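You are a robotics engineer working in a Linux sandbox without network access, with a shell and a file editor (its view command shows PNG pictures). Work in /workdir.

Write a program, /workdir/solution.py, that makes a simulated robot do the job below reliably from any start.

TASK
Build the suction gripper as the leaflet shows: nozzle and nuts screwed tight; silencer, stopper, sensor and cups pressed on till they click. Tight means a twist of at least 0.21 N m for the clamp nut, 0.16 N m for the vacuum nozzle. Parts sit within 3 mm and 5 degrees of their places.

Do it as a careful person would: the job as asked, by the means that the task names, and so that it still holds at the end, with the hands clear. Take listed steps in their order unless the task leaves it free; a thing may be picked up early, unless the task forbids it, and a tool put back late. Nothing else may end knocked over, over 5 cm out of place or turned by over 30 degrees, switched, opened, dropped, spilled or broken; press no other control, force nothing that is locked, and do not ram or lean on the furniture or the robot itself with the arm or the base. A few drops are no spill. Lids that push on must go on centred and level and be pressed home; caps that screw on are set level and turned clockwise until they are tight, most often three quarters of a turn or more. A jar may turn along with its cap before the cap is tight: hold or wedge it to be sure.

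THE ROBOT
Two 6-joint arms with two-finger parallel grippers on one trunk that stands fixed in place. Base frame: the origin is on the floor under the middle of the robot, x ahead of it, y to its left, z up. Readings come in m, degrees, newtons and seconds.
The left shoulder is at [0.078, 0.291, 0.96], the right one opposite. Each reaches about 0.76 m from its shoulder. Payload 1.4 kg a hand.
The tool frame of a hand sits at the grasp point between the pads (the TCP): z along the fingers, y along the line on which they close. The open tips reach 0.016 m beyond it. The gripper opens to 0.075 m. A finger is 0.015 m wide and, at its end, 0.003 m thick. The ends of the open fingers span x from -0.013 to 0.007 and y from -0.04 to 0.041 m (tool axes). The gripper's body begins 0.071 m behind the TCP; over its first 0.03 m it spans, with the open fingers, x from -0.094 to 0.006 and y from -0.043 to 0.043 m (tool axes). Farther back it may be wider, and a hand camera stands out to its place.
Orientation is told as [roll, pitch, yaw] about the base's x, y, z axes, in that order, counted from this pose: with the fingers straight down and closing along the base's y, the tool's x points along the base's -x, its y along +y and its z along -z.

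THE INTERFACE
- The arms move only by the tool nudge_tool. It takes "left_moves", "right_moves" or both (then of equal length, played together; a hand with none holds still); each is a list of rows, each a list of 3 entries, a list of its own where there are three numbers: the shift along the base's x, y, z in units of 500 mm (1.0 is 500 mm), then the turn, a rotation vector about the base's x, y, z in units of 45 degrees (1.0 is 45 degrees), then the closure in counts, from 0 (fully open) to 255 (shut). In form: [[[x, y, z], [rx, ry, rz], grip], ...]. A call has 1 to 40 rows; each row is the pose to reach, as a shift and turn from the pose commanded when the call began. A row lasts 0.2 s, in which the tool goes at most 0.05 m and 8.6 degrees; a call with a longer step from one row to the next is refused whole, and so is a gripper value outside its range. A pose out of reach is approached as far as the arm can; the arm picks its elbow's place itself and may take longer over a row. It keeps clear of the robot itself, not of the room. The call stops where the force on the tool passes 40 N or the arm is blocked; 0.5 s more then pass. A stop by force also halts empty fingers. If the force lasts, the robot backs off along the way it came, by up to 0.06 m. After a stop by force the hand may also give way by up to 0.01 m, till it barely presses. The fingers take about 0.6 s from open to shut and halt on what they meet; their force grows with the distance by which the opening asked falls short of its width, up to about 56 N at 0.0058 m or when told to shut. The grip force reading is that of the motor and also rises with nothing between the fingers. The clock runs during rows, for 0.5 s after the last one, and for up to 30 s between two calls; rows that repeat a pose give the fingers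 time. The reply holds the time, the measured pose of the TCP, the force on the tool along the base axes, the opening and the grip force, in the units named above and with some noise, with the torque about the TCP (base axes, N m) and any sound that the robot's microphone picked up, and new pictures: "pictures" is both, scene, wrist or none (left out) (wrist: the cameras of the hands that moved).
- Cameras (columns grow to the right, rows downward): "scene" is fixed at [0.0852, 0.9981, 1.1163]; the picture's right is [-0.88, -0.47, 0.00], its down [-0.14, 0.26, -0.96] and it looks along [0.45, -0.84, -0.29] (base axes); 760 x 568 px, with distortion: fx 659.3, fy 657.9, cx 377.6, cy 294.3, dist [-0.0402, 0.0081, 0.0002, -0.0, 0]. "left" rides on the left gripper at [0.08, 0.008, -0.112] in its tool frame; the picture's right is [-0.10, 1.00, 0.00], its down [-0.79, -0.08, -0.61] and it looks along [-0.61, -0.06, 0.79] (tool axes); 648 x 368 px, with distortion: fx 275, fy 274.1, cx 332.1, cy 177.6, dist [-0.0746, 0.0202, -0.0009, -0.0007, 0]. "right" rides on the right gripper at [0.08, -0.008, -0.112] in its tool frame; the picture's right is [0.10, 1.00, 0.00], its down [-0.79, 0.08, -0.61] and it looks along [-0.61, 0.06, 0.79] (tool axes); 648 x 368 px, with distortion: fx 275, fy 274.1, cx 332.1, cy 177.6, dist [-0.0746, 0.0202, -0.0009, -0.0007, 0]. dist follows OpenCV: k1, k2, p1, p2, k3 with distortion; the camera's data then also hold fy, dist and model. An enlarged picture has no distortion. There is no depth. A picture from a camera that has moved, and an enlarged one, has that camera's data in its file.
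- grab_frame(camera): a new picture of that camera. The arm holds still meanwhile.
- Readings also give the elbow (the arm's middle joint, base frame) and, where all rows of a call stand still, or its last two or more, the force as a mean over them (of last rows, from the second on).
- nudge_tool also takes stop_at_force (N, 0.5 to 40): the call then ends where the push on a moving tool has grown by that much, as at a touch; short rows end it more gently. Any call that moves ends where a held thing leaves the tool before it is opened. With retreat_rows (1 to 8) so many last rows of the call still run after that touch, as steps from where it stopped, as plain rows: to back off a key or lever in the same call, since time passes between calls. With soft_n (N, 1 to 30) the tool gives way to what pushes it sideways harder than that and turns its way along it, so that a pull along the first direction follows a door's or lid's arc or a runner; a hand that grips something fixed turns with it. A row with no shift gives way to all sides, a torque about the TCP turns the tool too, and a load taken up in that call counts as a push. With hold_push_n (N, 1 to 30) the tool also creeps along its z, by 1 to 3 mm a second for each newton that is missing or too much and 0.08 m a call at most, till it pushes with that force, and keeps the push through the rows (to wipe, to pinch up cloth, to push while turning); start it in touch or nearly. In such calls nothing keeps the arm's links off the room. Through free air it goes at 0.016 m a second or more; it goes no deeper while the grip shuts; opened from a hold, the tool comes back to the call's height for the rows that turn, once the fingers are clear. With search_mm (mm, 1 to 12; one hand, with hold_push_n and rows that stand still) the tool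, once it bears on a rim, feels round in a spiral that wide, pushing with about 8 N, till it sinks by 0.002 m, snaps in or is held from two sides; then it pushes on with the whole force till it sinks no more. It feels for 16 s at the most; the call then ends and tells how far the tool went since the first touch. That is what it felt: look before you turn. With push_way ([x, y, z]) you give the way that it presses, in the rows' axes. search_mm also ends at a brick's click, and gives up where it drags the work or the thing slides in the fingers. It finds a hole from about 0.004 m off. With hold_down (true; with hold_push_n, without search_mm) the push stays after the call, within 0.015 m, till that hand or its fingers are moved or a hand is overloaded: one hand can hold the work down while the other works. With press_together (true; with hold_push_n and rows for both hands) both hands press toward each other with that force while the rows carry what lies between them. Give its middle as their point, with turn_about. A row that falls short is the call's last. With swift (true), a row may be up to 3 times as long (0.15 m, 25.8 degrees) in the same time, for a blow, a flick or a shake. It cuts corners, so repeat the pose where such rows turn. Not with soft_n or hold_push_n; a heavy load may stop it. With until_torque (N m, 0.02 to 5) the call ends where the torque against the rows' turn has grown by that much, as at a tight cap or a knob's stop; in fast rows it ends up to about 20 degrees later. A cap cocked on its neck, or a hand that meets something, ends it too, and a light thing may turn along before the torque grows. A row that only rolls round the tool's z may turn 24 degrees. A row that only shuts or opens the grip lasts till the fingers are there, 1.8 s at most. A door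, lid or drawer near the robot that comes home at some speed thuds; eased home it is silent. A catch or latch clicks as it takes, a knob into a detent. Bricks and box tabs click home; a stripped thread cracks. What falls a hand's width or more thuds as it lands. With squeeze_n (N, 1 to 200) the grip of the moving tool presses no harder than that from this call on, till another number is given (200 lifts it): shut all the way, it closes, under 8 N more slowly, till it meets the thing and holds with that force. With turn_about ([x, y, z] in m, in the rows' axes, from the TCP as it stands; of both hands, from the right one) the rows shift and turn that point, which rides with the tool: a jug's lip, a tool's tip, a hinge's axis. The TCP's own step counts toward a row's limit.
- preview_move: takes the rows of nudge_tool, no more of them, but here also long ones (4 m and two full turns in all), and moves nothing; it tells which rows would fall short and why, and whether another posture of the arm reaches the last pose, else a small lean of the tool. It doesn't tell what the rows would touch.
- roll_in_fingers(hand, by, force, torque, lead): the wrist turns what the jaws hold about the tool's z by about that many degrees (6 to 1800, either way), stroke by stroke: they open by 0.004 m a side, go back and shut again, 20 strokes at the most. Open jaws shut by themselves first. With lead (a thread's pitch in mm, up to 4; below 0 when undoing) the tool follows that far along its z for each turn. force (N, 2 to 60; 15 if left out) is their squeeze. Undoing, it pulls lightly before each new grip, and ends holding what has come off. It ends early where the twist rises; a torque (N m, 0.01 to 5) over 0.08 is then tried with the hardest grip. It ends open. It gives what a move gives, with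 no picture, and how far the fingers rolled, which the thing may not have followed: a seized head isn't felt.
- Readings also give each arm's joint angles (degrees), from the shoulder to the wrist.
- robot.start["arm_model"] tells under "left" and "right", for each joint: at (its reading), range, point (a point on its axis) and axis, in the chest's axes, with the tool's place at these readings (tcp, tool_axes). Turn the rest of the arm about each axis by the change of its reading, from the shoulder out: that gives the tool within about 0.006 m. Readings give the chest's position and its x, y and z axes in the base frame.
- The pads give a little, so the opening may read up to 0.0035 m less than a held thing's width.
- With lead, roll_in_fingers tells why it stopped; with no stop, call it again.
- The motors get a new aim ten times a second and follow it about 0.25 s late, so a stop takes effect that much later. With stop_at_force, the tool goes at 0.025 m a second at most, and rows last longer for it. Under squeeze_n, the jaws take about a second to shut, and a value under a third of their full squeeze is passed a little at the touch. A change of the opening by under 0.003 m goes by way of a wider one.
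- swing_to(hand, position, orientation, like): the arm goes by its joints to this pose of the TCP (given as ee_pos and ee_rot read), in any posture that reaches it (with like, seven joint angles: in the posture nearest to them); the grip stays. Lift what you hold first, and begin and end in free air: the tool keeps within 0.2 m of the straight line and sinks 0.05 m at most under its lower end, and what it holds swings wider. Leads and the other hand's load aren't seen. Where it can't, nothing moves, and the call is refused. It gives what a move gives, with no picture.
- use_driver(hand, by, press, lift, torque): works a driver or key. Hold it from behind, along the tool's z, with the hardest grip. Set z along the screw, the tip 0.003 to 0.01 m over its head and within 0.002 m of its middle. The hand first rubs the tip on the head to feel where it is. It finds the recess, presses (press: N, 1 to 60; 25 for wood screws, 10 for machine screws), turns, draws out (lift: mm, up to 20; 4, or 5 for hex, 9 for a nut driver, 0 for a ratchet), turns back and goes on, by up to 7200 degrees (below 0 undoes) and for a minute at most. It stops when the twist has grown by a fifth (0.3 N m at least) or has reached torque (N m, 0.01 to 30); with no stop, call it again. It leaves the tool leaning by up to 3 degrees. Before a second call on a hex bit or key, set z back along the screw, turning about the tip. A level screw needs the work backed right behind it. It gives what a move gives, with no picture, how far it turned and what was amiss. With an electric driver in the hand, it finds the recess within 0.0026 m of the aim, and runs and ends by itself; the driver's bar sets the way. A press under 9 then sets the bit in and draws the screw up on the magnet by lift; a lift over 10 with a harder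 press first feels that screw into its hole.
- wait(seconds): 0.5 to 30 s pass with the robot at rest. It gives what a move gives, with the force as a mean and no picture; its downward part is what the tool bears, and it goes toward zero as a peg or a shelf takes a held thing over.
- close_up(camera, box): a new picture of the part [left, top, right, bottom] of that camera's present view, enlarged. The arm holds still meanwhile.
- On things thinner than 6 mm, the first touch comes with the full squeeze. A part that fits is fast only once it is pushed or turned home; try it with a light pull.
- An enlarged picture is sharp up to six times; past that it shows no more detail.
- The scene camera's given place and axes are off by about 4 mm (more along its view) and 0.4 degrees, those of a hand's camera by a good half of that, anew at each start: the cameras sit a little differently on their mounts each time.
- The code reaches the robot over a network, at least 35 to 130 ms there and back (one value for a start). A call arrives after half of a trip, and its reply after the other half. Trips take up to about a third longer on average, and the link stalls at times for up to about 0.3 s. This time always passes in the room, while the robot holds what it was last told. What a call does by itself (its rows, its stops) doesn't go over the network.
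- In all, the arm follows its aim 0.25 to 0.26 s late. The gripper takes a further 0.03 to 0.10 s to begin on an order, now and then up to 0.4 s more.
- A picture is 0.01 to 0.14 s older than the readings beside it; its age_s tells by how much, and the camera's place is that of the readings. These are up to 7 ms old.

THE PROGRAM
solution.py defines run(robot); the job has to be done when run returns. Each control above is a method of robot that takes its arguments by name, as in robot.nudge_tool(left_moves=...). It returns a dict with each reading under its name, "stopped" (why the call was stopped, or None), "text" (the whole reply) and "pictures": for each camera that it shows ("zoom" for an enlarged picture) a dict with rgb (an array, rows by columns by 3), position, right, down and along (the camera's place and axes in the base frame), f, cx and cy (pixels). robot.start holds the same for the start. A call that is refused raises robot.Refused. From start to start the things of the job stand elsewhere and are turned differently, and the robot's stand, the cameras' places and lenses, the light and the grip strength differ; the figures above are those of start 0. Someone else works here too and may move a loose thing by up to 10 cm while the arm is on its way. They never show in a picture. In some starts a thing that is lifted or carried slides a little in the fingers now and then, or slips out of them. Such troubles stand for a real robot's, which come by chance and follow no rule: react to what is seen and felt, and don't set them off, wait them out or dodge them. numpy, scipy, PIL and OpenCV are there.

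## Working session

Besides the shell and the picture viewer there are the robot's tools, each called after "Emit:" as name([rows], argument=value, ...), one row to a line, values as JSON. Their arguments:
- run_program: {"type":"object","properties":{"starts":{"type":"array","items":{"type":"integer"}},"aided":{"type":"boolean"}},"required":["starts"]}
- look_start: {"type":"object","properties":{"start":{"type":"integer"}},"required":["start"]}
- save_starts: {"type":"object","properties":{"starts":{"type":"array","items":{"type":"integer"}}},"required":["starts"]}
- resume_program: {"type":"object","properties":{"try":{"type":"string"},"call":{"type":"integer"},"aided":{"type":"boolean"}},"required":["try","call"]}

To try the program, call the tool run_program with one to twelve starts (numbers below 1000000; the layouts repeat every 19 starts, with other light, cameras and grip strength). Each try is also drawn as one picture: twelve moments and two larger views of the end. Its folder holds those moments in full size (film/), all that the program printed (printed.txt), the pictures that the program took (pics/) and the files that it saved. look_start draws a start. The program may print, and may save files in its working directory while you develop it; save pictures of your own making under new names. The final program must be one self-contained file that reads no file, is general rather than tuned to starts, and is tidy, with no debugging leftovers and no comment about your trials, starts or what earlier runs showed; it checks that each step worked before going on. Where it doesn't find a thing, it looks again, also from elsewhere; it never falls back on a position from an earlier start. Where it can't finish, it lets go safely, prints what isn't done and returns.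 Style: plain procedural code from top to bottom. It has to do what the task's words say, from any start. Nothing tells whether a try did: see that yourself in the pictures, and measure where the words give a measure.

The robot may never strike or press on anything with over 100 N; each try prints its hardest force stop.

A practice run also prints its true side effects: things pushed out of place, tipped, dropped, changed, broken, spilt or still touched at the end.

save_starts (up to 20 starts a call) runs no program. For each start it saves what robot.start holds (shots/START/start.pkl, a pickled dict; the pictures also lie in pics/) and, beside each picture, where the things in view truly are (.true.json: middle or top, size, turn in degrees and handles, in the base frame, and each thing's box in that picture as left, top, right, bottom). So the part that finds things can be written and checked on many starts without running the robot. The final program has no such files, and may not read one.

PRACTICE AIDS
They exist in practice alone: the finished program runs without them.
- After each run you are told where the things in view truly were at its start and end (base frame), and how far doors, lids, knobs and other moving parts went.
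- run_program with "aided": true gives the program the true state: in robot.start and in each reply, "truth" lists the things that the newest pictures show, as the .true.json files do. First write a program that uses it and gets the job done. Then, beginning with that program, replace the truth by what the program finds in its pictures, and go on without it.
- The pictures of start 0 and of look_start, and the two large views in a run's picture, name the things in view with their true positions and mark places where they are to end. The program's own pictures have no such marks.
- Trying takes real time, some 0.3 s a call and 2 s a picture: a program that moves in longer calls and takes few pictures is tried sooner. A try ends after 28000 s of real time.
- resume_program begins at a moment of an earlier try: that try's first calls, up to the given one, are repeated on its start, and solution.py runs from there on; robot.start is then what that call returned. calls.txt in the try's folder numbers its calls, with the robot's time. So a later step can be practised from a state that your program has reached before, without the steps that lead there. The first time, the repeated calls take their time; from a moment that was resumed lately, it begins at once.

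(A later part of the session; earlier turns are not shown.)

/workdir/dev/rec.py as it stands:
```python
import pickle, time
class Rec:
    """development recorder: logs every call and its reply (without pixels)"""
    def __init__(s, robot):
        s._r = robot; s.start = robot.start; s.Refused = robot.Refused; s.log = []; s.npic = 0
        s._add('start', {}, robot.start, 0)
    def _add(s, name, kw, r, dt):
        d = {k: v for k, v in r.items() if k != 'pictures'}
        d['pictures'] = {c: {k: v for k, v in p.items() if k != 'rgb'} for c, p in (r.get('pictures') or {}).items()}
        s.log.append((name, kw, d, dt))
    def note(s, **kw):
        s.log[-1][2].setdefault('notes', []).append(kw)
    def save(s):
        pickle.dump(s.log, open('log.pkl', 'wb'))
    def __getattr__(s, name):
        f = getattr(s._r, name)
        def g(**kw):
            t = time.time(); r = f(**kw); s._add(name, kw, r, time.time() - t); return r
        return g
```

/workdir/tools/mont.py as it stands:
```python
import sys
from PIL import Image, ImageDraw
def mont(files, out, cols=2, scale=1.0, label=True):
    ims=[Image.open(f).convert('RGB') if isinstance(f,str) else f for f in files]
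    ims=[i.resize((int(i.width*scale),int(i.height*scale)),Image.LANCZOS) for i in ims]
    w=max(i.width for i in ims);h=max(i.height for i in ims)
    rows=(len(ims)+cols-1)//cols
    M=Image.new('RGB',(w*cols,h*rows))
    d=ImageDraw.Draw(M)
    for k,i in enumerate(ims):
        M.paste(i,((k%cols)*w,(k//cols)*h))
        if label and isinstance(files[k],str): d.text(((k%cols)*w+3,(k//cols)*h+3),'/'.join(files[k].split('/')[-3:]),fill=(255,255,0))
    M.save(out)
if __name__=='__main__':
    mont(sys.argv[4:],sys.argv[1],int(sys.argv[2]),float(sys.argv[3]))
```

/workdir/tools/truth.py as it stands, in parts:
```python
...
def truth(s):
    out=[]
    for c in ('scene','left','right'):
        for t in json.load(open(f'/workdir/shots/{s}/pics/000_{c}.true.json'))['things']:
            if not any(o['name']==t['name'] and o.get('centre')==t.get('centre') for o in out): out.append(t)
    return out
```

View /tmp/m.png

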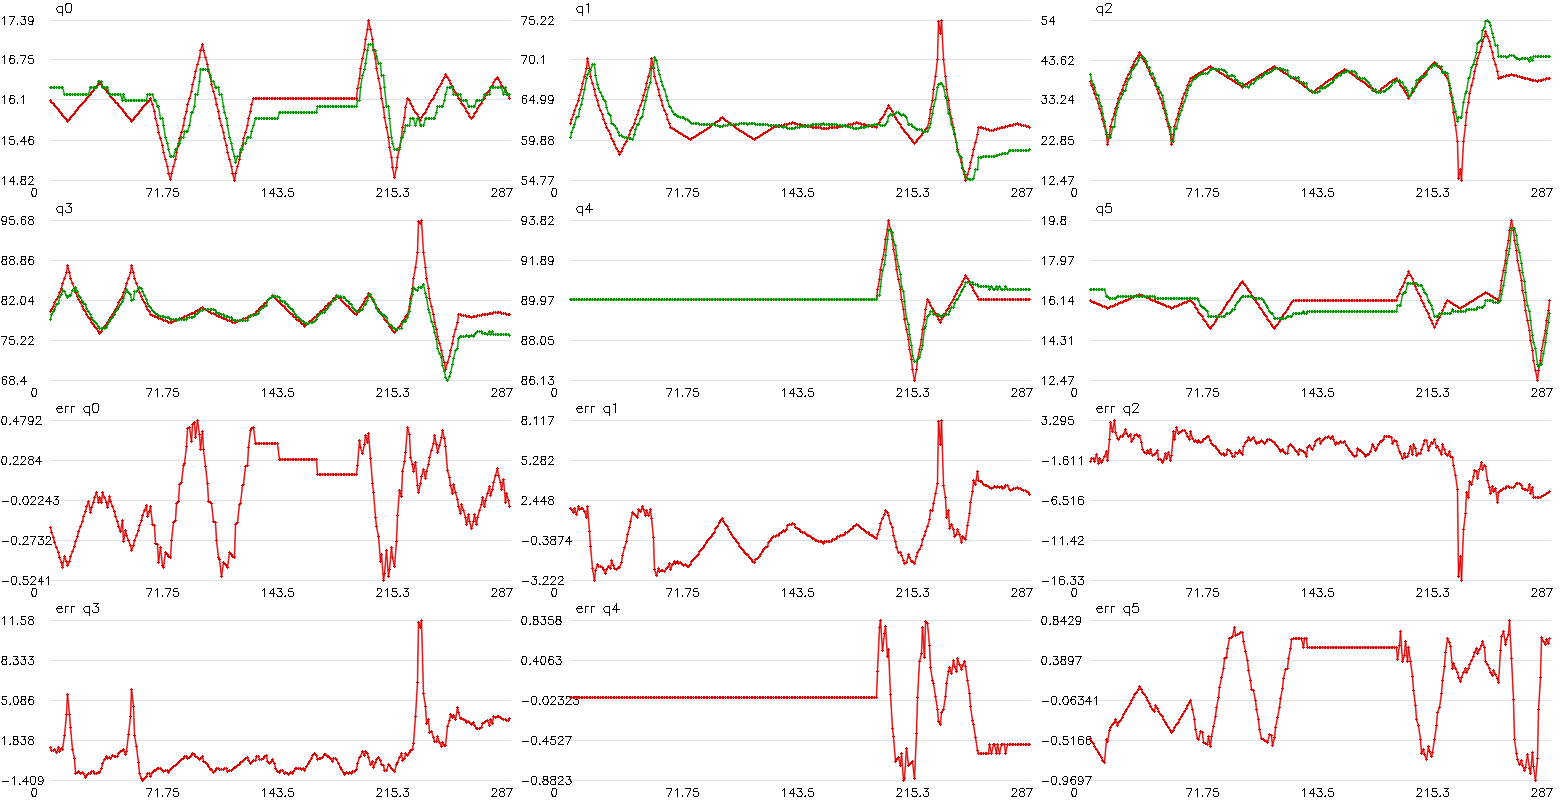

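```bash
cd /workdir && cat > dev/base1.py <<'EOF'
import numpy as np, cv2
from scipy.spatial.transform import Rotation as Rot
DOWN = np.diag([-1., 1., -1.])
def rpy(a): return Rot.from_euler('xyz', a, degrees=True).as_matrix() @ DOWN
def rot(v): return cv2.Rodrigues(np.array(v,float))[0]
def rotvec(R): return Rot.from_matrix(R).as_rotvec()
S = {}
# joints in a common convention (radians): azimuth, shoulder, elbow, wrist pitch, wrist tilt, roll
PTS=np.array([[0,0,0.96],[0.02,0,0.96],[0.02,0,1.224],[0.265,0,1.284],[0.265,0,1.21],[0.265,0,1.1747]])
AXS=np.array([[0,0,1.],[0,1,0],[0,1,0],[0,1,0],[1,0,0],[0,0,1]])
Q0=np.radians([0,0,90,90,0,0]); TCP0=np.array([0.221,0,1.0437])
BASE={'left':np.array([.06,.3,0]),'right':np.array([.06,-.3,0])}
def fk(h,q,full=False):
    R=np.eye(3);t=BASE[h].copy();P=[];A=[]
    for i in range(6):
        P.append(R@PTS[i]+t);A.append(R@AXS[i])
        Q=rot(AXS[i]*(q[i]-Q0[i])); t=t+R@(PTS[i]-Q@PTS[i]);R=R@Q
    p=R@TCP0+t
    return (p,R@DOWN,np.array(P),np.array(A)) if full else (p,R@DOWN)
def ik(h,p,R,q):
    q=np.array(q,float)
    for it in range(80):
        p0,R0,P,A=fk(h,q,True)
        e=np.r_[p-p0,rotvec(R@R0.T)*0.2]
        if np.abs(e).max()<1e-7:break
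        Jm=np.r_[np.cross(A,p0-P).T,A.T*0.2]
        q+=np.clip(np.linalg.solve(Jm.T@Jm+1e-7*np.eye(6),Jm.T@e),-.2,.2)
    return q
def joints(r,h):
    a=np.array(r[h+'_joint angles']); s=1 if h=='left' else -1
    q=np.radians([-s*a[0],a[1],a[3],a[4],s*(a[5]-90),s*a[6]])
    p0,R0,P,A=fk(h,q,True)
    Je=np.cross(A,P[2]-P).T*[1,1,0,0,0,0]
    Jm=np.r_[np.eye(6)/5e-4,np.cross(A,p0-P).T/5e-5,A.T/5e-4,Je/5e-5]
    e=np.r_[np.zeros(6),(np.array(r[h+'_ee_pos'])-p0)/5e-5,rotvec(rpy(r[h+'_ee_rot'])@R0.T)/5e-4,(np.array(r[h+'_elbow'])-P[2])/5e-5*0]
    return q+np.linalg.lstsq(Jm[:12],e[:12],rcond=None)[0]
def like(h,q):
    s=1 if h=='left' else -1; d=np.degrees(q)
    return [float(v) for v in (-s*d[0],d[1],0,d[2],d[3],90+s*d[4],s*d[5])]
def swing(h,q):
    p,R=fk(h,q)
    S['r']=S['robot'].swing_to(hand=h,position=p.tolist(),orientation=Rot.from_matrix(R@DOWN).as_euler('xyz',degrees=True).tolist(),like=like(h,q))
    S['c'+h]=np.array(q); S['robot'].note(h=h,cmd=np.array(q))
    return S['r']
def send(h,qs,grip=None,**kw):
    if grip is not None: S[h]=grip
    p0,R0=fk(h,S['c'+h]); rows=[]
    for q in qs:
        p,R=fk(h,q); rows.append([((p-p0)/.5).tolist(),(np.degrees(rotvec(R@R0.T))/45).tolist(),int(S.get(h,0))])
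    S['r']=S['robot'].nudge_tool(**{h+'_moves':rows},**kw); S['c'+h]=np.array(qs[-1]); S['robot'].note(h=h,cmd=np.array(qs[-1]))
    if S['r']['stopped']: print('STOPPED', S['r']['stopped'])
    return S['r']
def jmove(h,q,hold=1,**kw):
    c=S['c'+h]; n=int(np.ceil(max(np.abs(q-c).sum()/np.radians(8),1)))
    qs=[c+(q-c)*(i+1)/n for i in range(n)]+[q]*hold
    while len(qs)>15:
        send(h,qs[:15]); qs=qs[15:]
    return send(h,qs,**kw)
def posture(h,p,lean=0,roll=0):
    """tool leaning outward by lean degrees, rolled by roll about its axis"""
    p=np.array(p,float); d=p-BASE[h]; az=np.arctan2(d[1],d[0])
    R=rot([0,0,az])@rot([0,-np.radians(lean),0])@rot([0,0,np.radians(roll)])@DOWN
    q=ik(h,p,R,np.array([az,0.6,1.4,1.0-np.radians(lean),0,np.radians(roll)]))
    assert np.linalg.norm(fk(h,q)[0]-p)<1e-4,(p,lean,roll)
    return q
def campose(h):
    st=S['robot'].start; pc=st['pictures'][h]; R0=rpy(st[h+'_ee_rot']); p0=np.array(st[h+'_ee_pos'])
    R=rpy(S['r'][h+'_ee_rot']); p=np.array(S['r'][h+'_ee_pos'])
    return p+R@R0.T@(pc['position']-p0), R@R0.T@np.c_[pc['right'],pc['down'],pc['along']]
def zoom(h,X,z):
    pc=S['robot'].start['pictures'][h]
    if h=='scene': c,R=pc['position'],np.c_[pc['right'],pc['down'],pc['along']]
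    else: c,R=campose(h)
    H,W=pc['rgb'].shape[:2]
    x=R.T@(np.array(X)-c); u=x[:2]/x[2]*pc['f']+[pc['cx'],pc['cy']]
    w,hh=W/z/2,H/z/2; u=np.clip(u,[w,hh],[W-w,H-hh])
    return S['robot'].close_up(camera=h,box=[int(round(v)) for v in (u[0]-w,u[1]-hh,u[0]+w,u[1]+hh)])
EOF
cat dev/rec.py dev/base1.py > solution.py; cat >> solution.py <<'EOF'
def run(robot):
    robot = Rec(robot); S['robot']=robot; S['r']=robot.start
    try:
        h='right'
        swing(h,posture(h,[0.36,-0.05,0.9]))
        q=posture(h,[0.36,-0.05,0.87]); jmove(h,q)
        for j in range(6):
            for sg in (1,-1):
                c=joints(S['r'],h); send(h,[c,c])
                c[j]+=np.radians(sg*[1.5,3.2,2.5,2,2,2][j]); send(h,[c,c]); robot.wait(seconds=1)
                for st in [0.05]*8+[0.1]*5+[0.2]*3+[0.4]*2+[0.8]*2:
                    c[j]+=np.radians(sg*st); send(h,[c,c,c,c])
        swing(h,posture(h,[0.3,-0.4,0.95]))
        h='left'
        swing(h,posture(h,[0.42,0.18,0.9],10))
        robot.grab_frame(camera=h); zoom(h,[0.505,0.158,0.755],1.6)
        jmove(h,posture(h,[0.386,0.199,0.80],0))
        robot.grab_frame(camera=h); r=zoom(h,[0.386,0.199,0.75],4); print(r['text'][-300:])
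        send(h,[S['cleft']]*4,grip=255)
        robot.grab_frame(camera=h); zoom(h,fk(h,S['cleft'])[0],3)
        zoom('scene',[0.386,0.199,0.83],3)
    finally:
        robot.save()
EOF
```

```text
(no output)
```

Emit:
run_program(starts=[0])

```text
start 0: the program ran to its end; ended at 376 s after 289 calls; force stops 0; side effects: none; picture: runs/004_start0/film.png
truly, at the start (base frame, m): hub plate middle [0.505, 0.158, 0.759], turned -90.0 degrees; long arm middle [0.502, 0.387, 0.76], turned -55.0 degrees; long arm middle [0.622, 0.521, 0.76], turned 39.0 degrees; short arm middle [0.658, 0.353, 0.76], turned 107.0 degrees; short arm middle [0.393, 0.513, 0.76], turned -112.0 degrees; clamp nut middle [0.615, 0.265, 0.747], turned -91.0 degrees; suction cup middle [0.467, -0.007, 0.753], turned 65.0 degrees; clamp nut middle [0.415, 0.421, 0.747], turned 28.0 degrees; suction cup middle [0.507, -0.095, 0.753], turned 131.0 degrees; clamp nut middle [0.386, 0.199, 0.747], turned -148.0 degrees; suction cup middle [0.6, -0.375, 0.753], turned 167.0 degrees; clamp nut middle [0.493, -0.211, 0.747], turned -66.0 degrees; suction cup middle [0.562, 0.006, 0.753], turned 153.0 degrees; vacuum nozzle middle [0.661, 0.103, 0.757], turned -27.0 degrees; silencer middle [0.326, -0.089, 0.752], turned -123.0 degrees; sheet sensor middle [0.436, -0.26, 0.769], turned -118.0 degrees
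truly, at the end (base frame, m): hub plate middle [0.505, 0.158, 0.759], turned -90.0 degrees; long arm middle [0.502, 0.387, 0.76], turned -55.0 degrees; long arm middle [0.622, 0.521, 0.76], turned 39.0 degrees; short arm middle [0.658, 0.353, 0.76], turned 107.0 degrees; short arm middle [0.393, 0.513, 0.76], turned -112.0 degrees; clamp nut middle [0.615, 0.265, 0.747], turned -91.0 degrees; suction cup middle [0.467, -0.007, 0.753], turned 65.0 degrees; clamp nut middle [0.415, 0.421, 0.747], turned 28.0 degrees; suction cup middle [0.507, -0.095, 0.753], turned 131.0 degrees; clamp nut middle [0.386, 0.199, 0.747], turned -148.0 degrees; suction cup middle [0.6, -0.375, 0.753], turned 167.0 degrees; clamp nut middle [0.493, -0.211, 0.747], turned -66.0 degrees; suction cup middle [0.562, 0.006, 0.753], turned 153.0 degrees; vacuum nozzle middle [0.661, 0.103, 0.757], turned -27.0 degrees; silencer middle [0.326, -0.089, 0.752], turned -123.0 degrees; sheet sensor middle [0.436, -0.26, 0.769], turned -118.0 degrees
3.93 times; it has an f, cx and cy of its own
```

```bash
cd /workdir; ls runs/004*/pics; python3 tools/mont.py /tmp/m.png 3 1 $(ls runs/004*/pics/*.png | tail -n 7); python3 - <<'EOF'
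import sys; sys.path[:0]=['tools','dev']
from base1 import *
import pickle
np.set_printoptions(precision=2,suppress=True,linewidth=190)
L=pickle.load(open('runs/004_start0/log.pkl','rb'))
print([(l[0],round(l[3],1)) for l in L[-12:]])
i0=[i for i,l in enumerate(L) if l[0]=='wait']
for k,i in enumerate(i0):
    j=k//2
    q=np.degrees([joints(l[2],'right') for l in L[i-2:i+21]])
    c=np.degrees([(l if 'notes' in l[2] else L[i-1])[2]['notes'][0]['cmd'] for l in L[i-2:i+21]])
    print(j,(c-q)[1:,j])
    o=[m for m in range(6) if m!=j]
    print('     others moved',(q[-1]-q[0])[o], 'F',L[i+20][2]['right_mean force'],L[i+20][2]['right_ft_torque'])
EOF
```

```text
000_left.json
000_left.png
000_right.json
000_right.png
000_scene.json
000_scene.png
322_left.json
322_left.png
323_zoom.json
323_zoom.png
325_left.json
325_left.png
326_zoom.json
326_zoom.png
328_left.json
328_left.png
329_zoom.json
329_zoom.png
330_zoom.json
330_zoom.png
[('nudge_tool', 0.4), ('swing_to', 0.5), ('swing_to', 0.3), ('grab_frame', 0.6), ('close_up', 0.4), ('nudge_tool', 0.5), ('grab_frame', 0.5), ('close_up', 0.4), ('nudge_tool', 0.5), ('grab_frame', 0.5), ('close_up', 0.4), ('close_up', 0.7)]
0 [0.35 0.35 0.38 0.42 0.45 0.49 0.53 0.55 0.56 0.6  0.52 0.43 0.51 0.59 0.53 0.57 0.6  0.53 0.43 0.49 0.46 0.48]
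     others moved [-0.08  0.09 -0.02 -0.01  0.13] F [0.82, -0.41, 0.43] [-0.01, 0.03, 0.0]
0 [-0.2  -0.18 -0.23 -0.26 -0.3  -0.34 -0.39 -0.42 -0.44 -0.46 -0.43 -0.51 -0.47 -0.56 -0.63 -0.5  -0.51 -0.57 -0.42 -0.5  -0.46 -0.54]
     others moved [ 0.12 -0.14  0.04  0.01 -0.12] F [-1.39, 0.08, -0.48] [0.01, -0.02, -0.05]
1 [1.15 1.15 1.17 1.21 1.25 0.99 1.01 1.05 1.12 1.16 1.24 1.35 1.25 1.34 1.44 1.26 1.25 1.46 0.96 1.38 1.37 1.26]
     others moved [ 0.09 -0.22  0.33 -0.08  0.  ] F [-2.11, -1.54, 1.96] [-0.03, -0.02, -0.01]
1 [-1.42 -1.41 -1.49 -1.49 -1.49 -1.53 -1.59 -1.63 -1.68 -1.74 -1.81 -1.87 -1.95 -2.04 -2.09 -1.46 -1.66 -1.86 -2.16 -1.75 -1.75 -1.52]
     others moved [ 0.1   0.12 -0.23  0.03 -0.  ] F [2.89, 2.16, -2.1] [0.02, -0.03, 0.04]
2 [1.15 1.13 1.18 1.01 1.04 0.75 0.53 0.57 0.61 0.61 0.57 0.58 0.67 0.57 0.62 0.36 0.56 0.74 0.52 0.86 0.87 0.47]
     others moved [-0.06 -0.16  0.02 -0.    0.04] F [1.32, 0.99, 1.34] [0.0, -0.01, -0.01]
2 [-0.12 -0.1  -0.13 -0.17 -0.2  -0.24 -0.17 -0.19 -0.26 -0.26 -0.28 -0.14 -0.24 -0.26 -0.09 -0.22 -0.2  -0.35 -0.74 -0.08 -0.8  -0.56]
     others moved [-0.1   0.21  0.07  0.03  0.  ] F [-3.77, -3.25, -1.83] [0.0, 0.0, 0.0]
3 [0.44 0.41 0.46 0.48 0.45 0.53 0.58 0.71 0.76 0.81 0.3  0.39 0.49 0.59 0.68 0.42 0.63 0.33 0.78 0.78 0.43 0.67]
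     others moved [ 0.04  0.02 -0.06 -0.03  0.13] F [-0.58, -0.28, -0.12] [0.05, -0.04, 0.0]
3 [-0.44 -0.14 -0.19 -0.27 -0.32 -0.38 -0.42 -0.47 -0.52 -0.56 -0.65 -0.78 -0.9  -0.56 -0.65 -0.81 -0.17 -0.37 -0.8  -0.67 -0.18 -0.56]
     others moved [ 0.    0.05 -0.16  0.03 -0.1 ] F [-0.45, -0.34, 0.26] [0.01, 0.06, 0.06]
4 [0.6  0.6  0.65 0.7  0.74 0.79 0.84 0.89 0.56 0.61 0.7  0.81 0.61 0.71 0.8  0.7  0.61 0.79 0.65 0.71 0.69 0.69]
     others moved [ 0.05 -0.04  0.09 -0.07 -0.03] F [2.78, 2.1, 0.86] [-0.12, 0.01, 0.01]
4 [-0.77 -0.68 -0.74 -0.79 -0.84 -0.84 -0.88 -0.48 -0.53 -0.58 -0.7  -0.79 -0.88 -0.59 -0.69 -0.89 -0.59 -0.79 -0.79 -0.79 -0.54 -0.7 ]
     others moved [-0.04  0.08 -0.19  0.04 -0.03] F [-2.55, -1.94, -0.79] [0.08, 0.0, 0.03]
5 [0.69 0.59 0.64 0.7  0.75 0.8  0.85 0.57 0.61 0.66 0.77 0.87 0.68 0.77 0.86 0.78 0.8  0.67 0.78 0.68 0.58 0.67]
     others moved [ 0.06 -0.02 -0.03 -0.05  0.03] F [-0.01, -0.1, 0.26] [0.03, 0.02, -0.07]
5 [-0.49 -0.49 -0.54 -0.57 -0.62 -0.62 -0.67 -0.71 -0.33 -0.38 -0.48 -0.57 -0.67 -0.77 -0.34 -0.55 -0.31 -0.51 -0.46 -0.3  -0.52 -0.3 ]
     others moved [ 0.08  0.04 -0.16  0.04 -0.05] F [-0.73, -0.85, -0.35] [-0.01, -0.02, 0.09]
```

View /tmp/m.png

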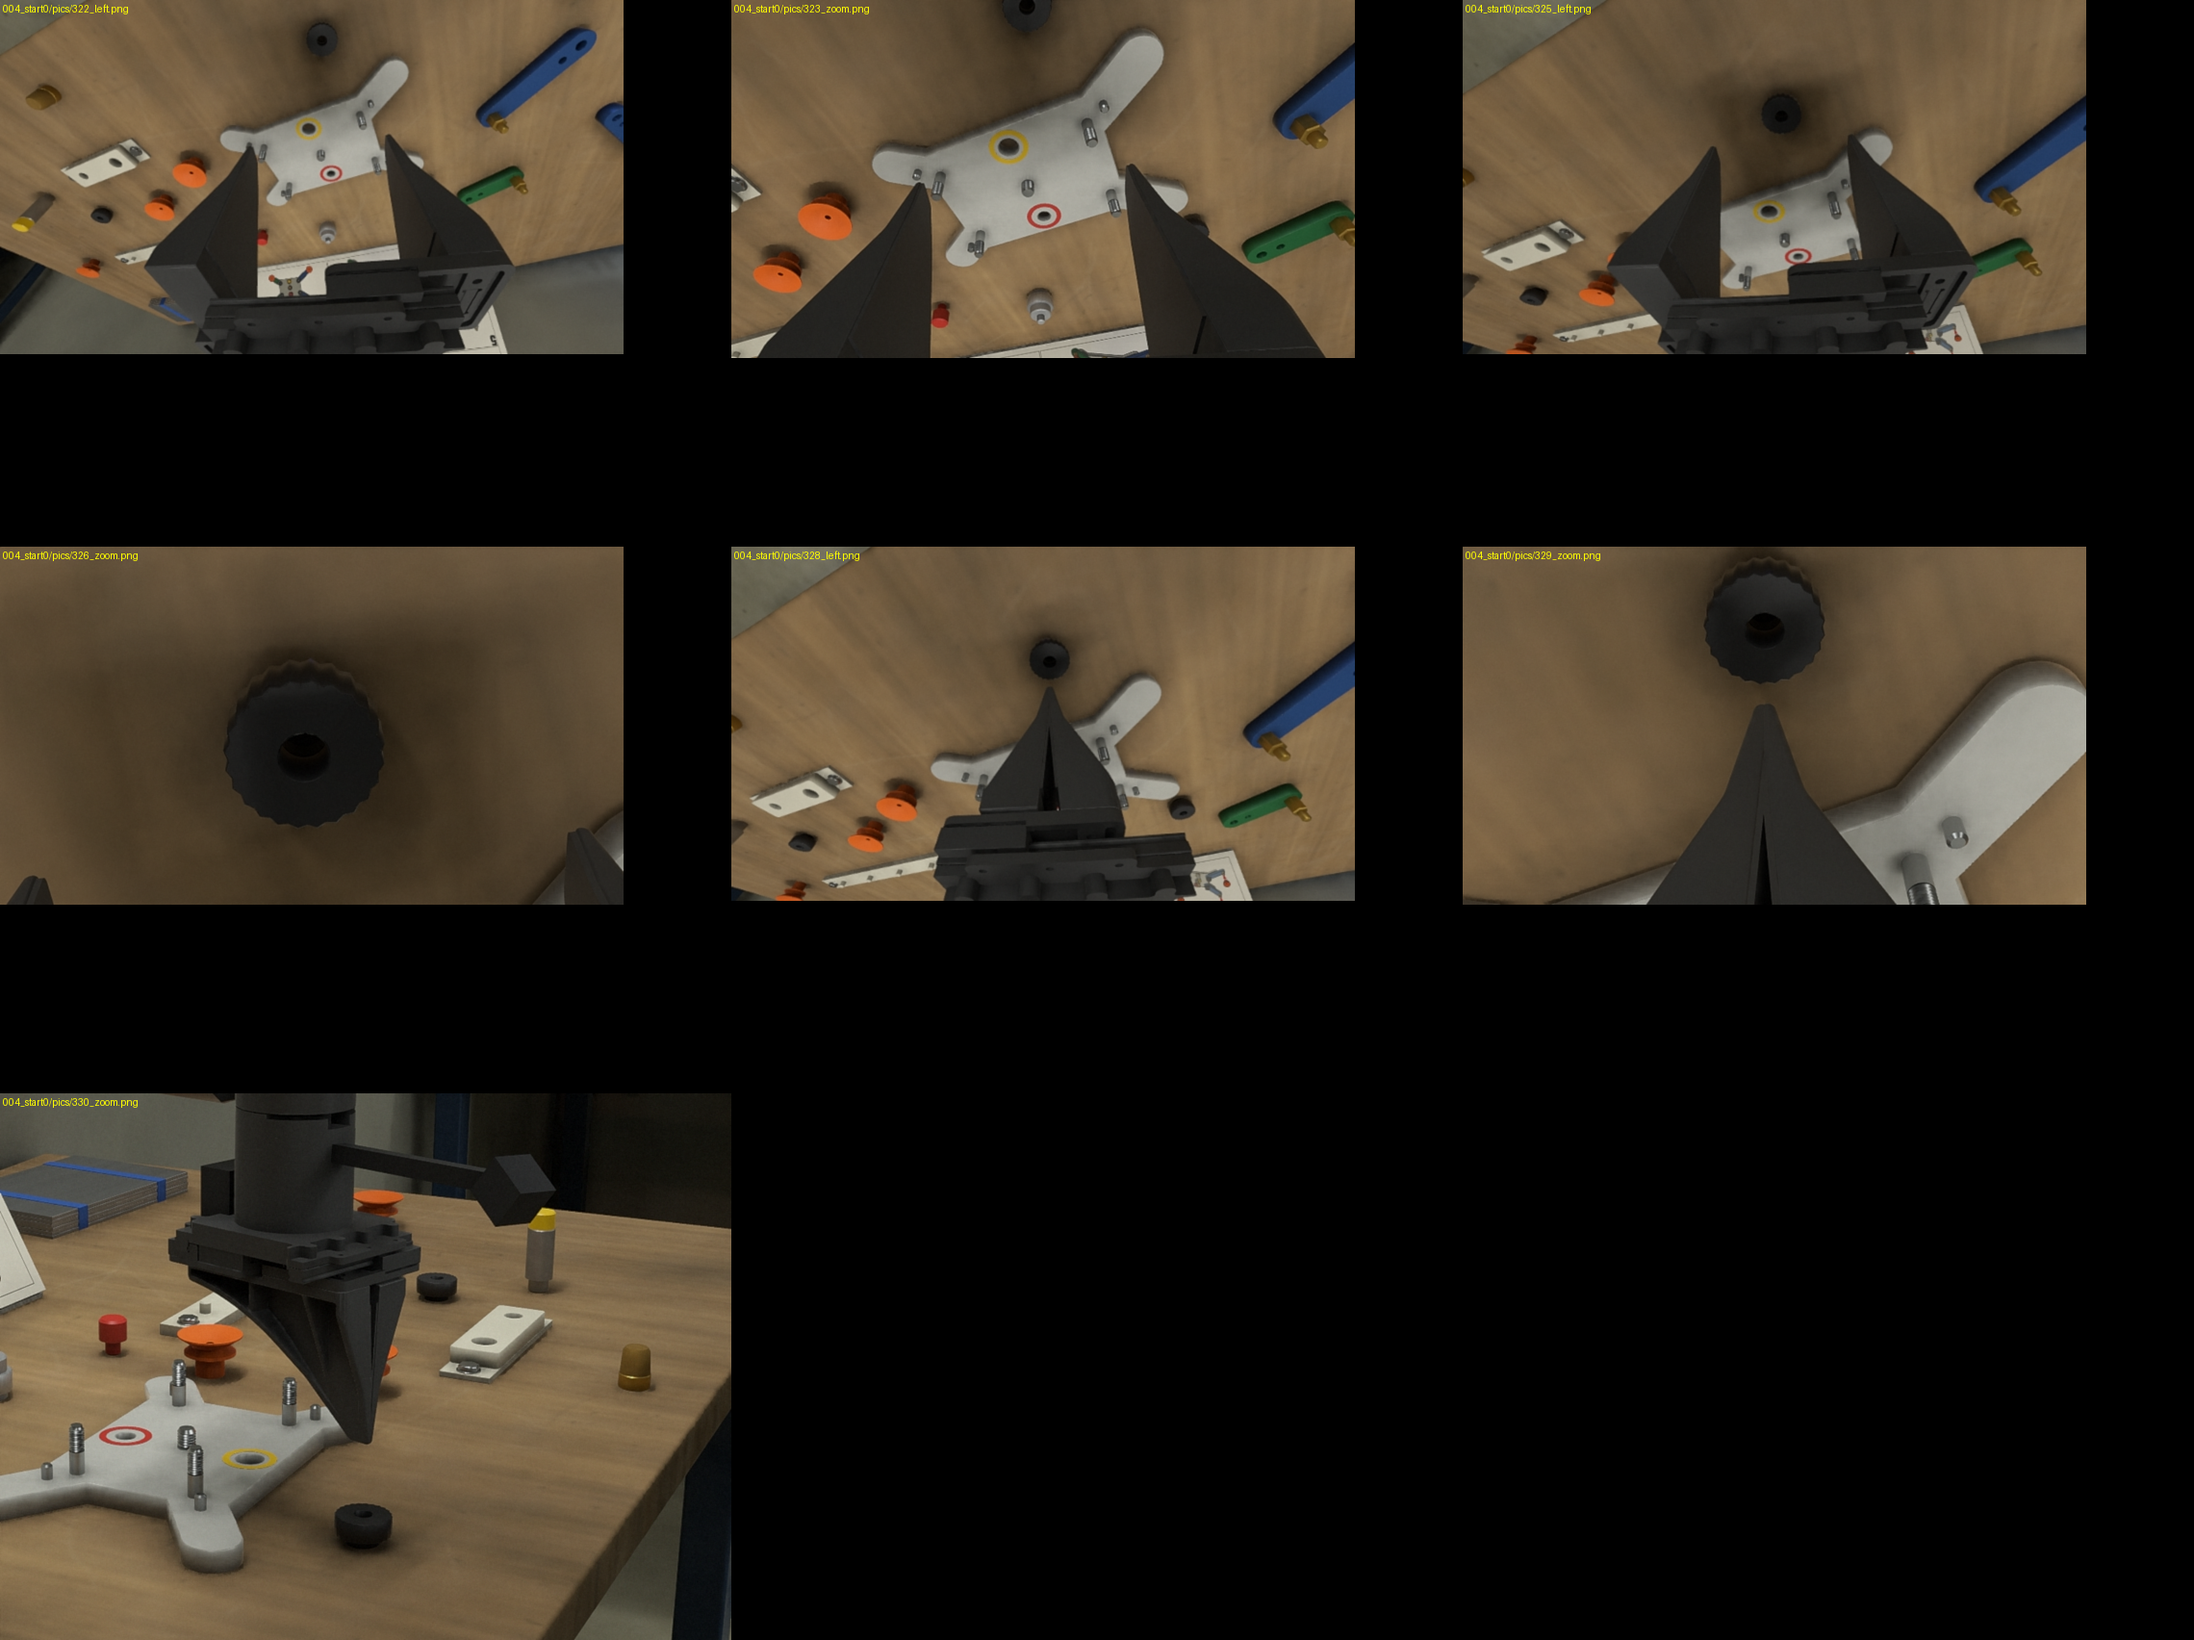

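```bash
cd /workdir && python3 - <<'EOF'
import sys; sys.path[:0]=['tools','dev']
from base1 import *; from truth import truth
import pickle
np.set_printoptions(precision=4,suppress=True,linewidth=190)
L=pickle.load(open('runs/004_start0/log.pkl','rb'))
E=[];T=[]
for l in L:
    r=l[2]
    if 'notes' in r and r['notes'][0]['h']=='right' and 'right_mean force' in r:
        q=joints(r,'right');p,R,P,A=fk('right',q,True)
        T.append(np.cross(A,p-P)@r['right_mean force']+A@r['right_ft_torque']);E.append(r['notes'][0]['cmd']-q)
E=np.array(E);T=np.array(T)
for j in range(6):
    X=np.c_[E,np.ones(len(E))];k=np.linalg.lstsq(X,T[:,j],rcond=None)[0];print(j,k,np.std(X@k-T[:,j]))
for s in (0,1,2,8):
  d=pickle.load(open(f'shots/{s}/start.pkl','rb'))
  for h in ('left','right'):
    pc=d['pictures'][h];R0=rpy(d[h+'_ee_rot'])
    print(s,h,R0.T@(pc['position']-d[h+'_ee_pos']),(R0.T@np.c_[pc['right'],pc['down'],pc['along']]).T.ravel(),pc['f'],pc['fy'],pc['cx'],pc['cy'],pc['dist'][:2])
print([(t['name'],t['centre'][:2]) for t in truth(8)])
EOF
cat dev/rec.py dev/base1.py > solution.py; cat >> solution.py <<'EOF'
def aim(h,X,dist,lean,roll,up=0.25):
    """TCP placed so that X is seen dist from the camera, a little above the fingertips in the picture"""
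    X=np.array(X); p=X.copy()
    sg=1 if h=='left' else -1
    d=np.array([-.61,-.06*sg,.79])-up*np.array([-.79,-.08*sg,-.61]); d/=np.linalg.norm(d)
    for i in range(8):
        e=p-BASE[h]; az=np.arctan2(e[1],e[0])
        R=rot([0,0,az])@rot([0,-np.radians(lean),0])@rot([0,0,np.radians(roll)])@DOWN
        p=X-R@(np.array([.08,.008*sg,-.112])+d*dist)
    q=posture(h,p,lean,roll); D=np.degrees(q)
    assert p[2]>0.835 and 30<D[2]<165 and abs(D[3])<78 and -20<D[1]<110,(p,D)
    return q
def run(robot):
    robot = Rec(robot); S['robot']=robot; S['r']=robot.start
    rng=np.random.default_rng(0)
    T=robot.start['truth']; hub=np.array(T[0]['centre'])
    try:
        park={h:posture(h,[0.25,0.4*s,0.97]) for h,s in (('left',1),('right',-1))}
        for h in park: swing(h,park[h])
        for b in ([0,0,648,368],[140,0,508,368],[300,100,340,200]):
            try:
                p=robot.close_up(camera='left',box=b)['pictures']['zoom']; print(p['rgb'].shape,p['f'],p['cx'],p['cy'])
            except robot.Refused as e: print(e)
        for h in park:
            n=0
            while n<30:
                dist=rng.uniform(0.2,0.36)
                try: q=aim(h,hub,dist,rng.uniform(-10,55),rng.uniform(-100,100),0.33)
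                except AssertionError: continue
                n+=1
                up=lambda q:q-np.radians([0,12,0,0,0,0])
                jmove(h,up(S['c'+h]));jmove(h,up(q)); jmove(h,q,hold=3)
                zoom(h,hub,dist/0.2*1.4); robot.note(what='hub',h=h)
            # backlash: wiggle every joint
            q=aim(h,hub,0.24,10,0,0.33); jmove(h,up(S['c'+h]));jmove(h,up(q));jmove(h,q)
            for j in range(6):
                for d in (3,0,-3,0):
                    jmove(h,q+np.radians(np.eye(6)[j]*d),hold=3); zoom(h,hub,1.7); robot.note(what='hub',h=h)
            jmove(h,up(S['c'+h]));jmove(h,park[h])
        for t in T: zoom('scene',t['centre'],6); robot.note(what=t['name'],h='scene',t=t)
    finally:
        robot.save()
EOF
```

```text
0 [-33.1678   1.1516  -0.7328  -0.6037  -2.4588  -0.2542  -0.0367] 0.07700076467454448
1 [-29.1727 -14.278  -66.4532 -22.8408 -15.8987   0.2112   0.1596] 0.2676630554101814
2 [ -62.4904   19.9184 -109.5902  -50.1419  -31.0254   -0.3183    0.3495] 0.5518520737299717
3 [-42.2495  30.5198 -64.8349 -37.7723 -19.8718  -0.3605   0.2479] 0.37554395674315366
4 [-14.5021   0.8436  -1.182   -0.0294  -6.0145   2.4253  -0.0215] 0.0372418012467737
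5 [ 3.3953 -0.5186 -0.2046 -1.0898  0.4705 -6.6455  0.0117] 0.027368373974754032
0 left [ 0.0797  0.0081 -0.1112] [-0.0974  0.9953 -0.0009 -0.7865 -0.0775 -0.6126 -0.6098 -0.0589  0.7904] 275.0 274.1 332.1 177.6 [-0.0746  0.0202]
0 right [ 0.0798 -0.008  -0.1119] [ 0.0979  0.9952  0.0001 -0.7866  0.0775 -0.6126 -0.6097  0.0599  0.7905] 275.0 274.1 332.1 177.6 [-0.0746  0.0202]
1 left [ 0.0793  0.0084 -0.111 ] [-0.0977  0.9952  0.0007 -0.788  -0.0769 -0.611  -0.608  -0.0603  0.7917] 275.0 274.1 332.1 177.6 [-0.0746  0.0202]
1 right [ 0.0804 -0.0082 -0.112 ] [ 0.0978  0.9951  0.0004 -0.7876  0.0777 -0.6113 -0.6084  0.0596  0.7914] 275.0 274.1 332.1 177.6 [-0.0746  0.0202]
2 left [ 0.0792  0.0081 -0.1106] [-0.0977  0.9953 -0.0002 -0.7867 -0.0774 -0.6124 -0.6094 -0.0597  0.7905] 275.0 274.1 332.1 177.6 [-0.0746  0.0202]
2 right [ 0.0803 -0.0072 -0.1119] [ 0.0979  0.9951 -0.0007 -0.787   0.077  -0.6121 -0.6091  0.0605  0.7908] 275.0 274.1 332.1 177.6 [-0.0746  0.0202]
8 left [ 0.0791  0.0075 -0.1114] [-0.0994  0.9951  0.0001 -0.7883 -0.0787 -0.6102 -0.6072 -0.0607  0.7922] 275.0 274.1 332.1 177.6 [-0.0746  0.0202]
8 right [ 0.0797 -0.0077 -0.1121] [ 0.0963  0.9954 -0.0002 -0.7883  0.0761 -0.6106 -0.6078  0.059   0.7919] 275.0 274.1 332.1 177.6 [-0.0746  0.0202]
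[('hub plate', [0.407, 0.048]), ('long arm', [0.497, 0.291]), ('long arm', [0.394, 0.407]), ('short arm', [0.296, 0.35]), ('short arm', [0.327, 0.22]), ('clamp nut', [0.618, 0.152]), ('suction cup', [0.354, -0.112]), ('clamp nut', [0.262, 0.085]), ('suction cup', [0.412, -0.358]), ('clamp nut', [0.278, -0.032]), ('suction cup', [0.586, -0.246]), ('clamp nut', [0.422, -0.158]), ('suction cup', [0.246, -0.195]), ('vacuum nozzle', [0.586, -0.048]), ('silencer', [0.563, 0.024]), ('sheet sensor', [0.534, -0.113])]
```

Emit:
run_program(starts=[8,2], aided=true)

```text
start 8: the program ran to its end; ended at 602 s after 427 calls; force stops 0; side effects: none; picture: runs/005_start8/film.png
truly, at the start (base frame, m): hub plate middle [0.407, 0.048, 0.759], turned -88.0 degrees; long arm middle [0.497, 0.291, 0.76], turned 21.0 degrees; long arm middle [0.394, 0.407, 0.76], turned -103.0 degrees; short arm middle [0.296, 0.35, 0.76], turned -133.0 degrees; short arm middle [0.327, 0.22, 0.76], turned 148.0 degrees; clamp nut middle [0.618, 0.152, 0.747], turned -56.0 degrees; suction cup middle [0.354, -0.112, 0.753], turned -166.0 degrees; clamp nut middle [0.262, 0.085, 0.747], turned 46.0 degrees; suction cup middle [0.412, -0.358, 0.753], turned 151.0 degrees; clamp nut middle [0.278, -0.032, 0.747], turned -41.0 degrees; suction cup middle [0.586, -0.246, 0.753], turned -111.0 degrees; clamp nut middle [0.422, -0.158, 0.747], turned 0.0 degrees; suction cup middle [0.246, -0.195, 0.753], turned -25.0 degrees; vacuum nozzle middle [0.586, -0.048, 0.757], turned -51.0 degrees; silencer middle [0.563, 0.024, 0.752], turned -40.0 degrees; sheet sensor middle [0.534, -0.113, 0.769], turned -27.0 degrees
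truly, at the end (base frame, m): hub plate middle [0.407, 0.048, 0.759], turned -88.0 degrees; long arm middle [0.497, 0.291, 0.76], turned 21.0 degrees; long arm middle [0.394, 0.407, 0.76], turned -103.0 degrees; short arm middle [0.296, 0.35, 0.76], turned -133.0 degrees; short arm middle [0.327, 0.22, 0.76], turned 148.0 degrees; clamp nut middle [0.618, 0.152, 0.747], turned -56.0 degrees; suction cup middle [0.354, -0.112, 0.753], turned -166.0 degrees; clamp nut middle [0.262, 0.085, 0.747], turned 46.0 degrees; suction cup middle [0.412, -0.358, 0.753], turned 151.0 degrees; clamp nut middle [0.278, -0.032, 0.747], turned -41.0 degrees; suction cup middle [0.586, -0.246, 0.753], turned -111.0 degrees; clamp nut middle [0.422, -0.158, 0.747], turned 0.0 degrees; suction cup middle [0.246, -0.195, 0.753], turned -25.0 degrees; vacuum nozzle middle [0.586, -0.048, 0.757], turned -51.0 degrees; silencer middle [0.563, 0.024, 0.752], turned -40.0 degrees; sheet sensor middle [0.534, -0.113, 0.769], turned -27.0 degrees
(372, 648, 3) 256.2 330.9 178.9
(372, 648, 3) 261.8 332.0 178.7
(372, 648, 3) 1015.3 368.7 289.0

start 2: the program crashed; ended at 26 s after 19 calls; force stops 0; side effects: none; picture: runs/005_start2/film.png
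truly, at the start (base frame, m): hub plate middle [0.555, 0.071, 0.759], turned 166.0 degrees; long arm middle [0.508, 0.214, 0.76], turned -1.0 degrees; long arm middle [0.547, 0.409, 0.76], turned 97.0 degrees; short arm middle [0.665, 0.3, 0.76], turned 85.0 degrees; short arm middle [0.561, 0.276, 0.76], turned -25.0 degrees; clamp nut middle [0.42, 0.27, 0.747], turned -26.0 degrees; suction cup middle [0.657, -0.086, 0.753], turned -92.0 degrees; clamp nut middle [0.443, 0.329, 0.747], turned -67.0 degrees; suction cup middle [0.679, -0.204, 0.753], turned -135.0 degrees; clamp nut middle [0.395, 0.061, 0.747], turned 101.0 degrees; suction cup middle [0.34, -0.176, 0.753], turned 169.0 degrees; clamp nut middle [0.505, -0.088, 0.747], turned -75.0 degrees; suction cup middle [0.492, -0.359, 0.753], turned 85.0 degrees; vacuum nozzle middle [0.383, -0.048, 0.757], turned -162.0 degrees; silencer middle [0.507, -0.292, 0.752], turned 167.0 degrees; sheet sensor middle [0.483, -0.204, 0.769], turned 128.0 degrees
truly, at the end (base frame, m): hub plate middle [0.555, 0.071, 0.759], turned 166.0 degrees; long arm middle [0.508, 0.214, 0.76], turned -1.0 degrees; long arm middle [0.547, 0.409, 0.76], turned 97.0 degrees; short arm middle [0.561, 0.276, 0.76], turned -25.0 degrees; clamp nut middle [0.42, 0.27, 0.747], turned -26.0 degrees; suction cup middle [0.657, -0.086, 0.753], turned -92.0 degrees; clamp nut middle [0.443, 0.329, 0.747], turned -67.0 degrees; suction cup middle [0.679, -0.204, 0.753], turned -135.0 degrees; clamp nut middle [0.395, 0.061, 0.747], turned 101.0 degrees; suction cup middle [0.34, -0.176, 0.753], turned 169.0 degrees; clamp nut middle [0.505, -0.088, 0.747], turned -75.0 degrees; suction cup middle [0.492, -0.359, 0.753], turned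 85.0 degrees; vacuum nozzle middle [0.383, -0.048, 0.757], turned -162.0 degrees; silencer middle [0.507, -0.292, 0.752], turned 167.0 degrees; sheet sensor middle [0.483, -0.204, 0.769], turned 128.0 degrees; blanking stopper middle [0.537, -0.246, 0.752], turned -116.0 degrees
(372, 648, 3) 256.2 330.9 178.9
(372, 648, 3) 261.8 332.0 178.7
(372, 648, 3) 1015.3 368.7 289.0
Traceback (most recent call last):
  File "solution.py", line 128, in run
    jmove(h,up(S['c'+h]));jmove(h,up(q)); jmove(h,q,hold=3)
                                          ~~~~~^^^^^^^^^^^^
  File "solution.py", line 77, in jmove
    return send(h,qs,**kw)
  File "solution.py", line 69, in send
    S['r']=S['robot'].nudge_tool(**{h+'_moves':rows},**kw); S['c'+h]=np.array(qs[-1]); S['robot'].note(h=h,cmd=np.array(qs[-1]))
           ~~~~~~~~~~~~~~~~~~~~~^^^^^^^^^^^^^^^^^^^^^^^^^^
  File "solution.py", line 18, in g
    t = time.time(); r = f(**kw); s._add(name, kw, r, time.time() - t); return r
                         ~^^^^^^
Refused: row 1 steps farther than a row can; nothing moved
```

```bash
cd /workdir; ls runs; ls -la --time-style=full-iso runs/00[56]*/log.pkl
```

```text
002_start0
003_start0
004_start0
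005_start2
005_start8
-rw-r--r-- 1 agent agent   81499 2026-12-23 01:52:25.352332254 +0000 runs/005_start2/log.pkl
-rw-r--r-- 1 agent agent 1796438 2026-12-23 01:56:37.329997045 +0000 runs/005_start8/log.pkl
```

```bash
cd /workdir && cat > tools/logs.py <<'EOF'
import pickle, glob, os, numpy as np
from PIL import Image
def load(run):
    d=glob.glob(f'/workdir/runs/{run}*')[0]
    L=pickle.load(open(d+'/log.pkl','rb'))
    files=sorted([f for f in glob.glob(d+'/pics/*.png')],key=lambda f:int(os.path.basename(f).split('_')[0]))
    by={}
    for f in files: by.setdefault(os.path.basename(f)[:-4].split('_')[1],[]).append(f)
    cnt={}
    for l in L:
        for c,p in l[2]['pictures'].items(): cnt[c]=cnt.get(c,0)+1
    for c in by: by[c]=by[c][len(by[c])-cnt.get(c,0):]
    for l in L:
        for c,p in l[2]['pictures'].items():
            if by.get(c): p['file']=by[c].pop(0)
    return L
def rgb(p): return np.array(Image.open(p['file']).convert('RGB'))
EOF
python3 - <<'EOF'
import sys; sys.path[:0]=['tools','dev']
from base1 import *; from logs import *; import json
from mont import mont
p=json.load(open('runs/002_start0/pics/007_zoom.json'));im=np.array(Image.open('runs/002_start0/pics/007_zoom.png'))
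R=np.c_[p['right'],p['down'],p['along']];c=np.array(p['position'])
def ray(u): return R@np.array([(u[0]-p['cx'])/p['f'],(u[1]-p['cy'])/p['f'],1])
def un(u,z): d=ray(u); return c+d*(z-c[2])/d[2]
o=un((404,312),0.752);print(o)
for n,u in dict(red=(314,295),yel=(496,328),s1=(243,349),p1=(200,356),s2=(416,384),p2=(424,401),s3=(554,277),p3=(592,269),s4=(393,248)).items(): print(n,(un(u,.752)-o)*1000)
g=np.mgrid[-100:100:.25,-130:130:.25]/1000
X=np.stack([o[0]-g[0],o[1]-g[1],0*g[0]+.752],-1);x=(X-c)@R
out=cv2.remap(im,(x[...,0]/x[...,2]*p['f']+p['cx']).astype('f4'),(x[...,1]/x[...,2]*p['f']+p['cy']).astype('f4'),cv2.INTER_CUBIC)
out[::40]//=2;out[:,::40]//=2
Image.fromarray(out).save('/tmp/m.png')
L=load('005_start8')
print([k for k in L[-1][2]])
fs=[l[2]['pictures']['zoom']['file'] for l in L if l[0]=='close_up']
mont(fs[3:12],'/tmp/m2.png',3,0.7)
EOF
```

```text
[0.5015042  0.15274127 0.752     ]
red [3.70138004e+01 3.83945081e-03 0.00000000e+00]
yel [-36.06087533  -1.22286009   0.        ]
s1 [33.89421052 58.50039282  0.        ]
p1 [43.90538349 71.16602147  0.        ]
s2 [-33.64043607  58.62227244   0.        ]
p2 [-42.48924076  70.57447659   0.        ]
s3 [-33.57320766 -58.85719539   0.        ]
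p3 [-42.81531909 -73.54153043   0.        ]
s4 [ 34.13741228 -59.22988995   0.        ]
['stopped', 'text', '5.96 times; it has an f, cx and cy of its own', 'truth', 'pictures', 'notes']
```

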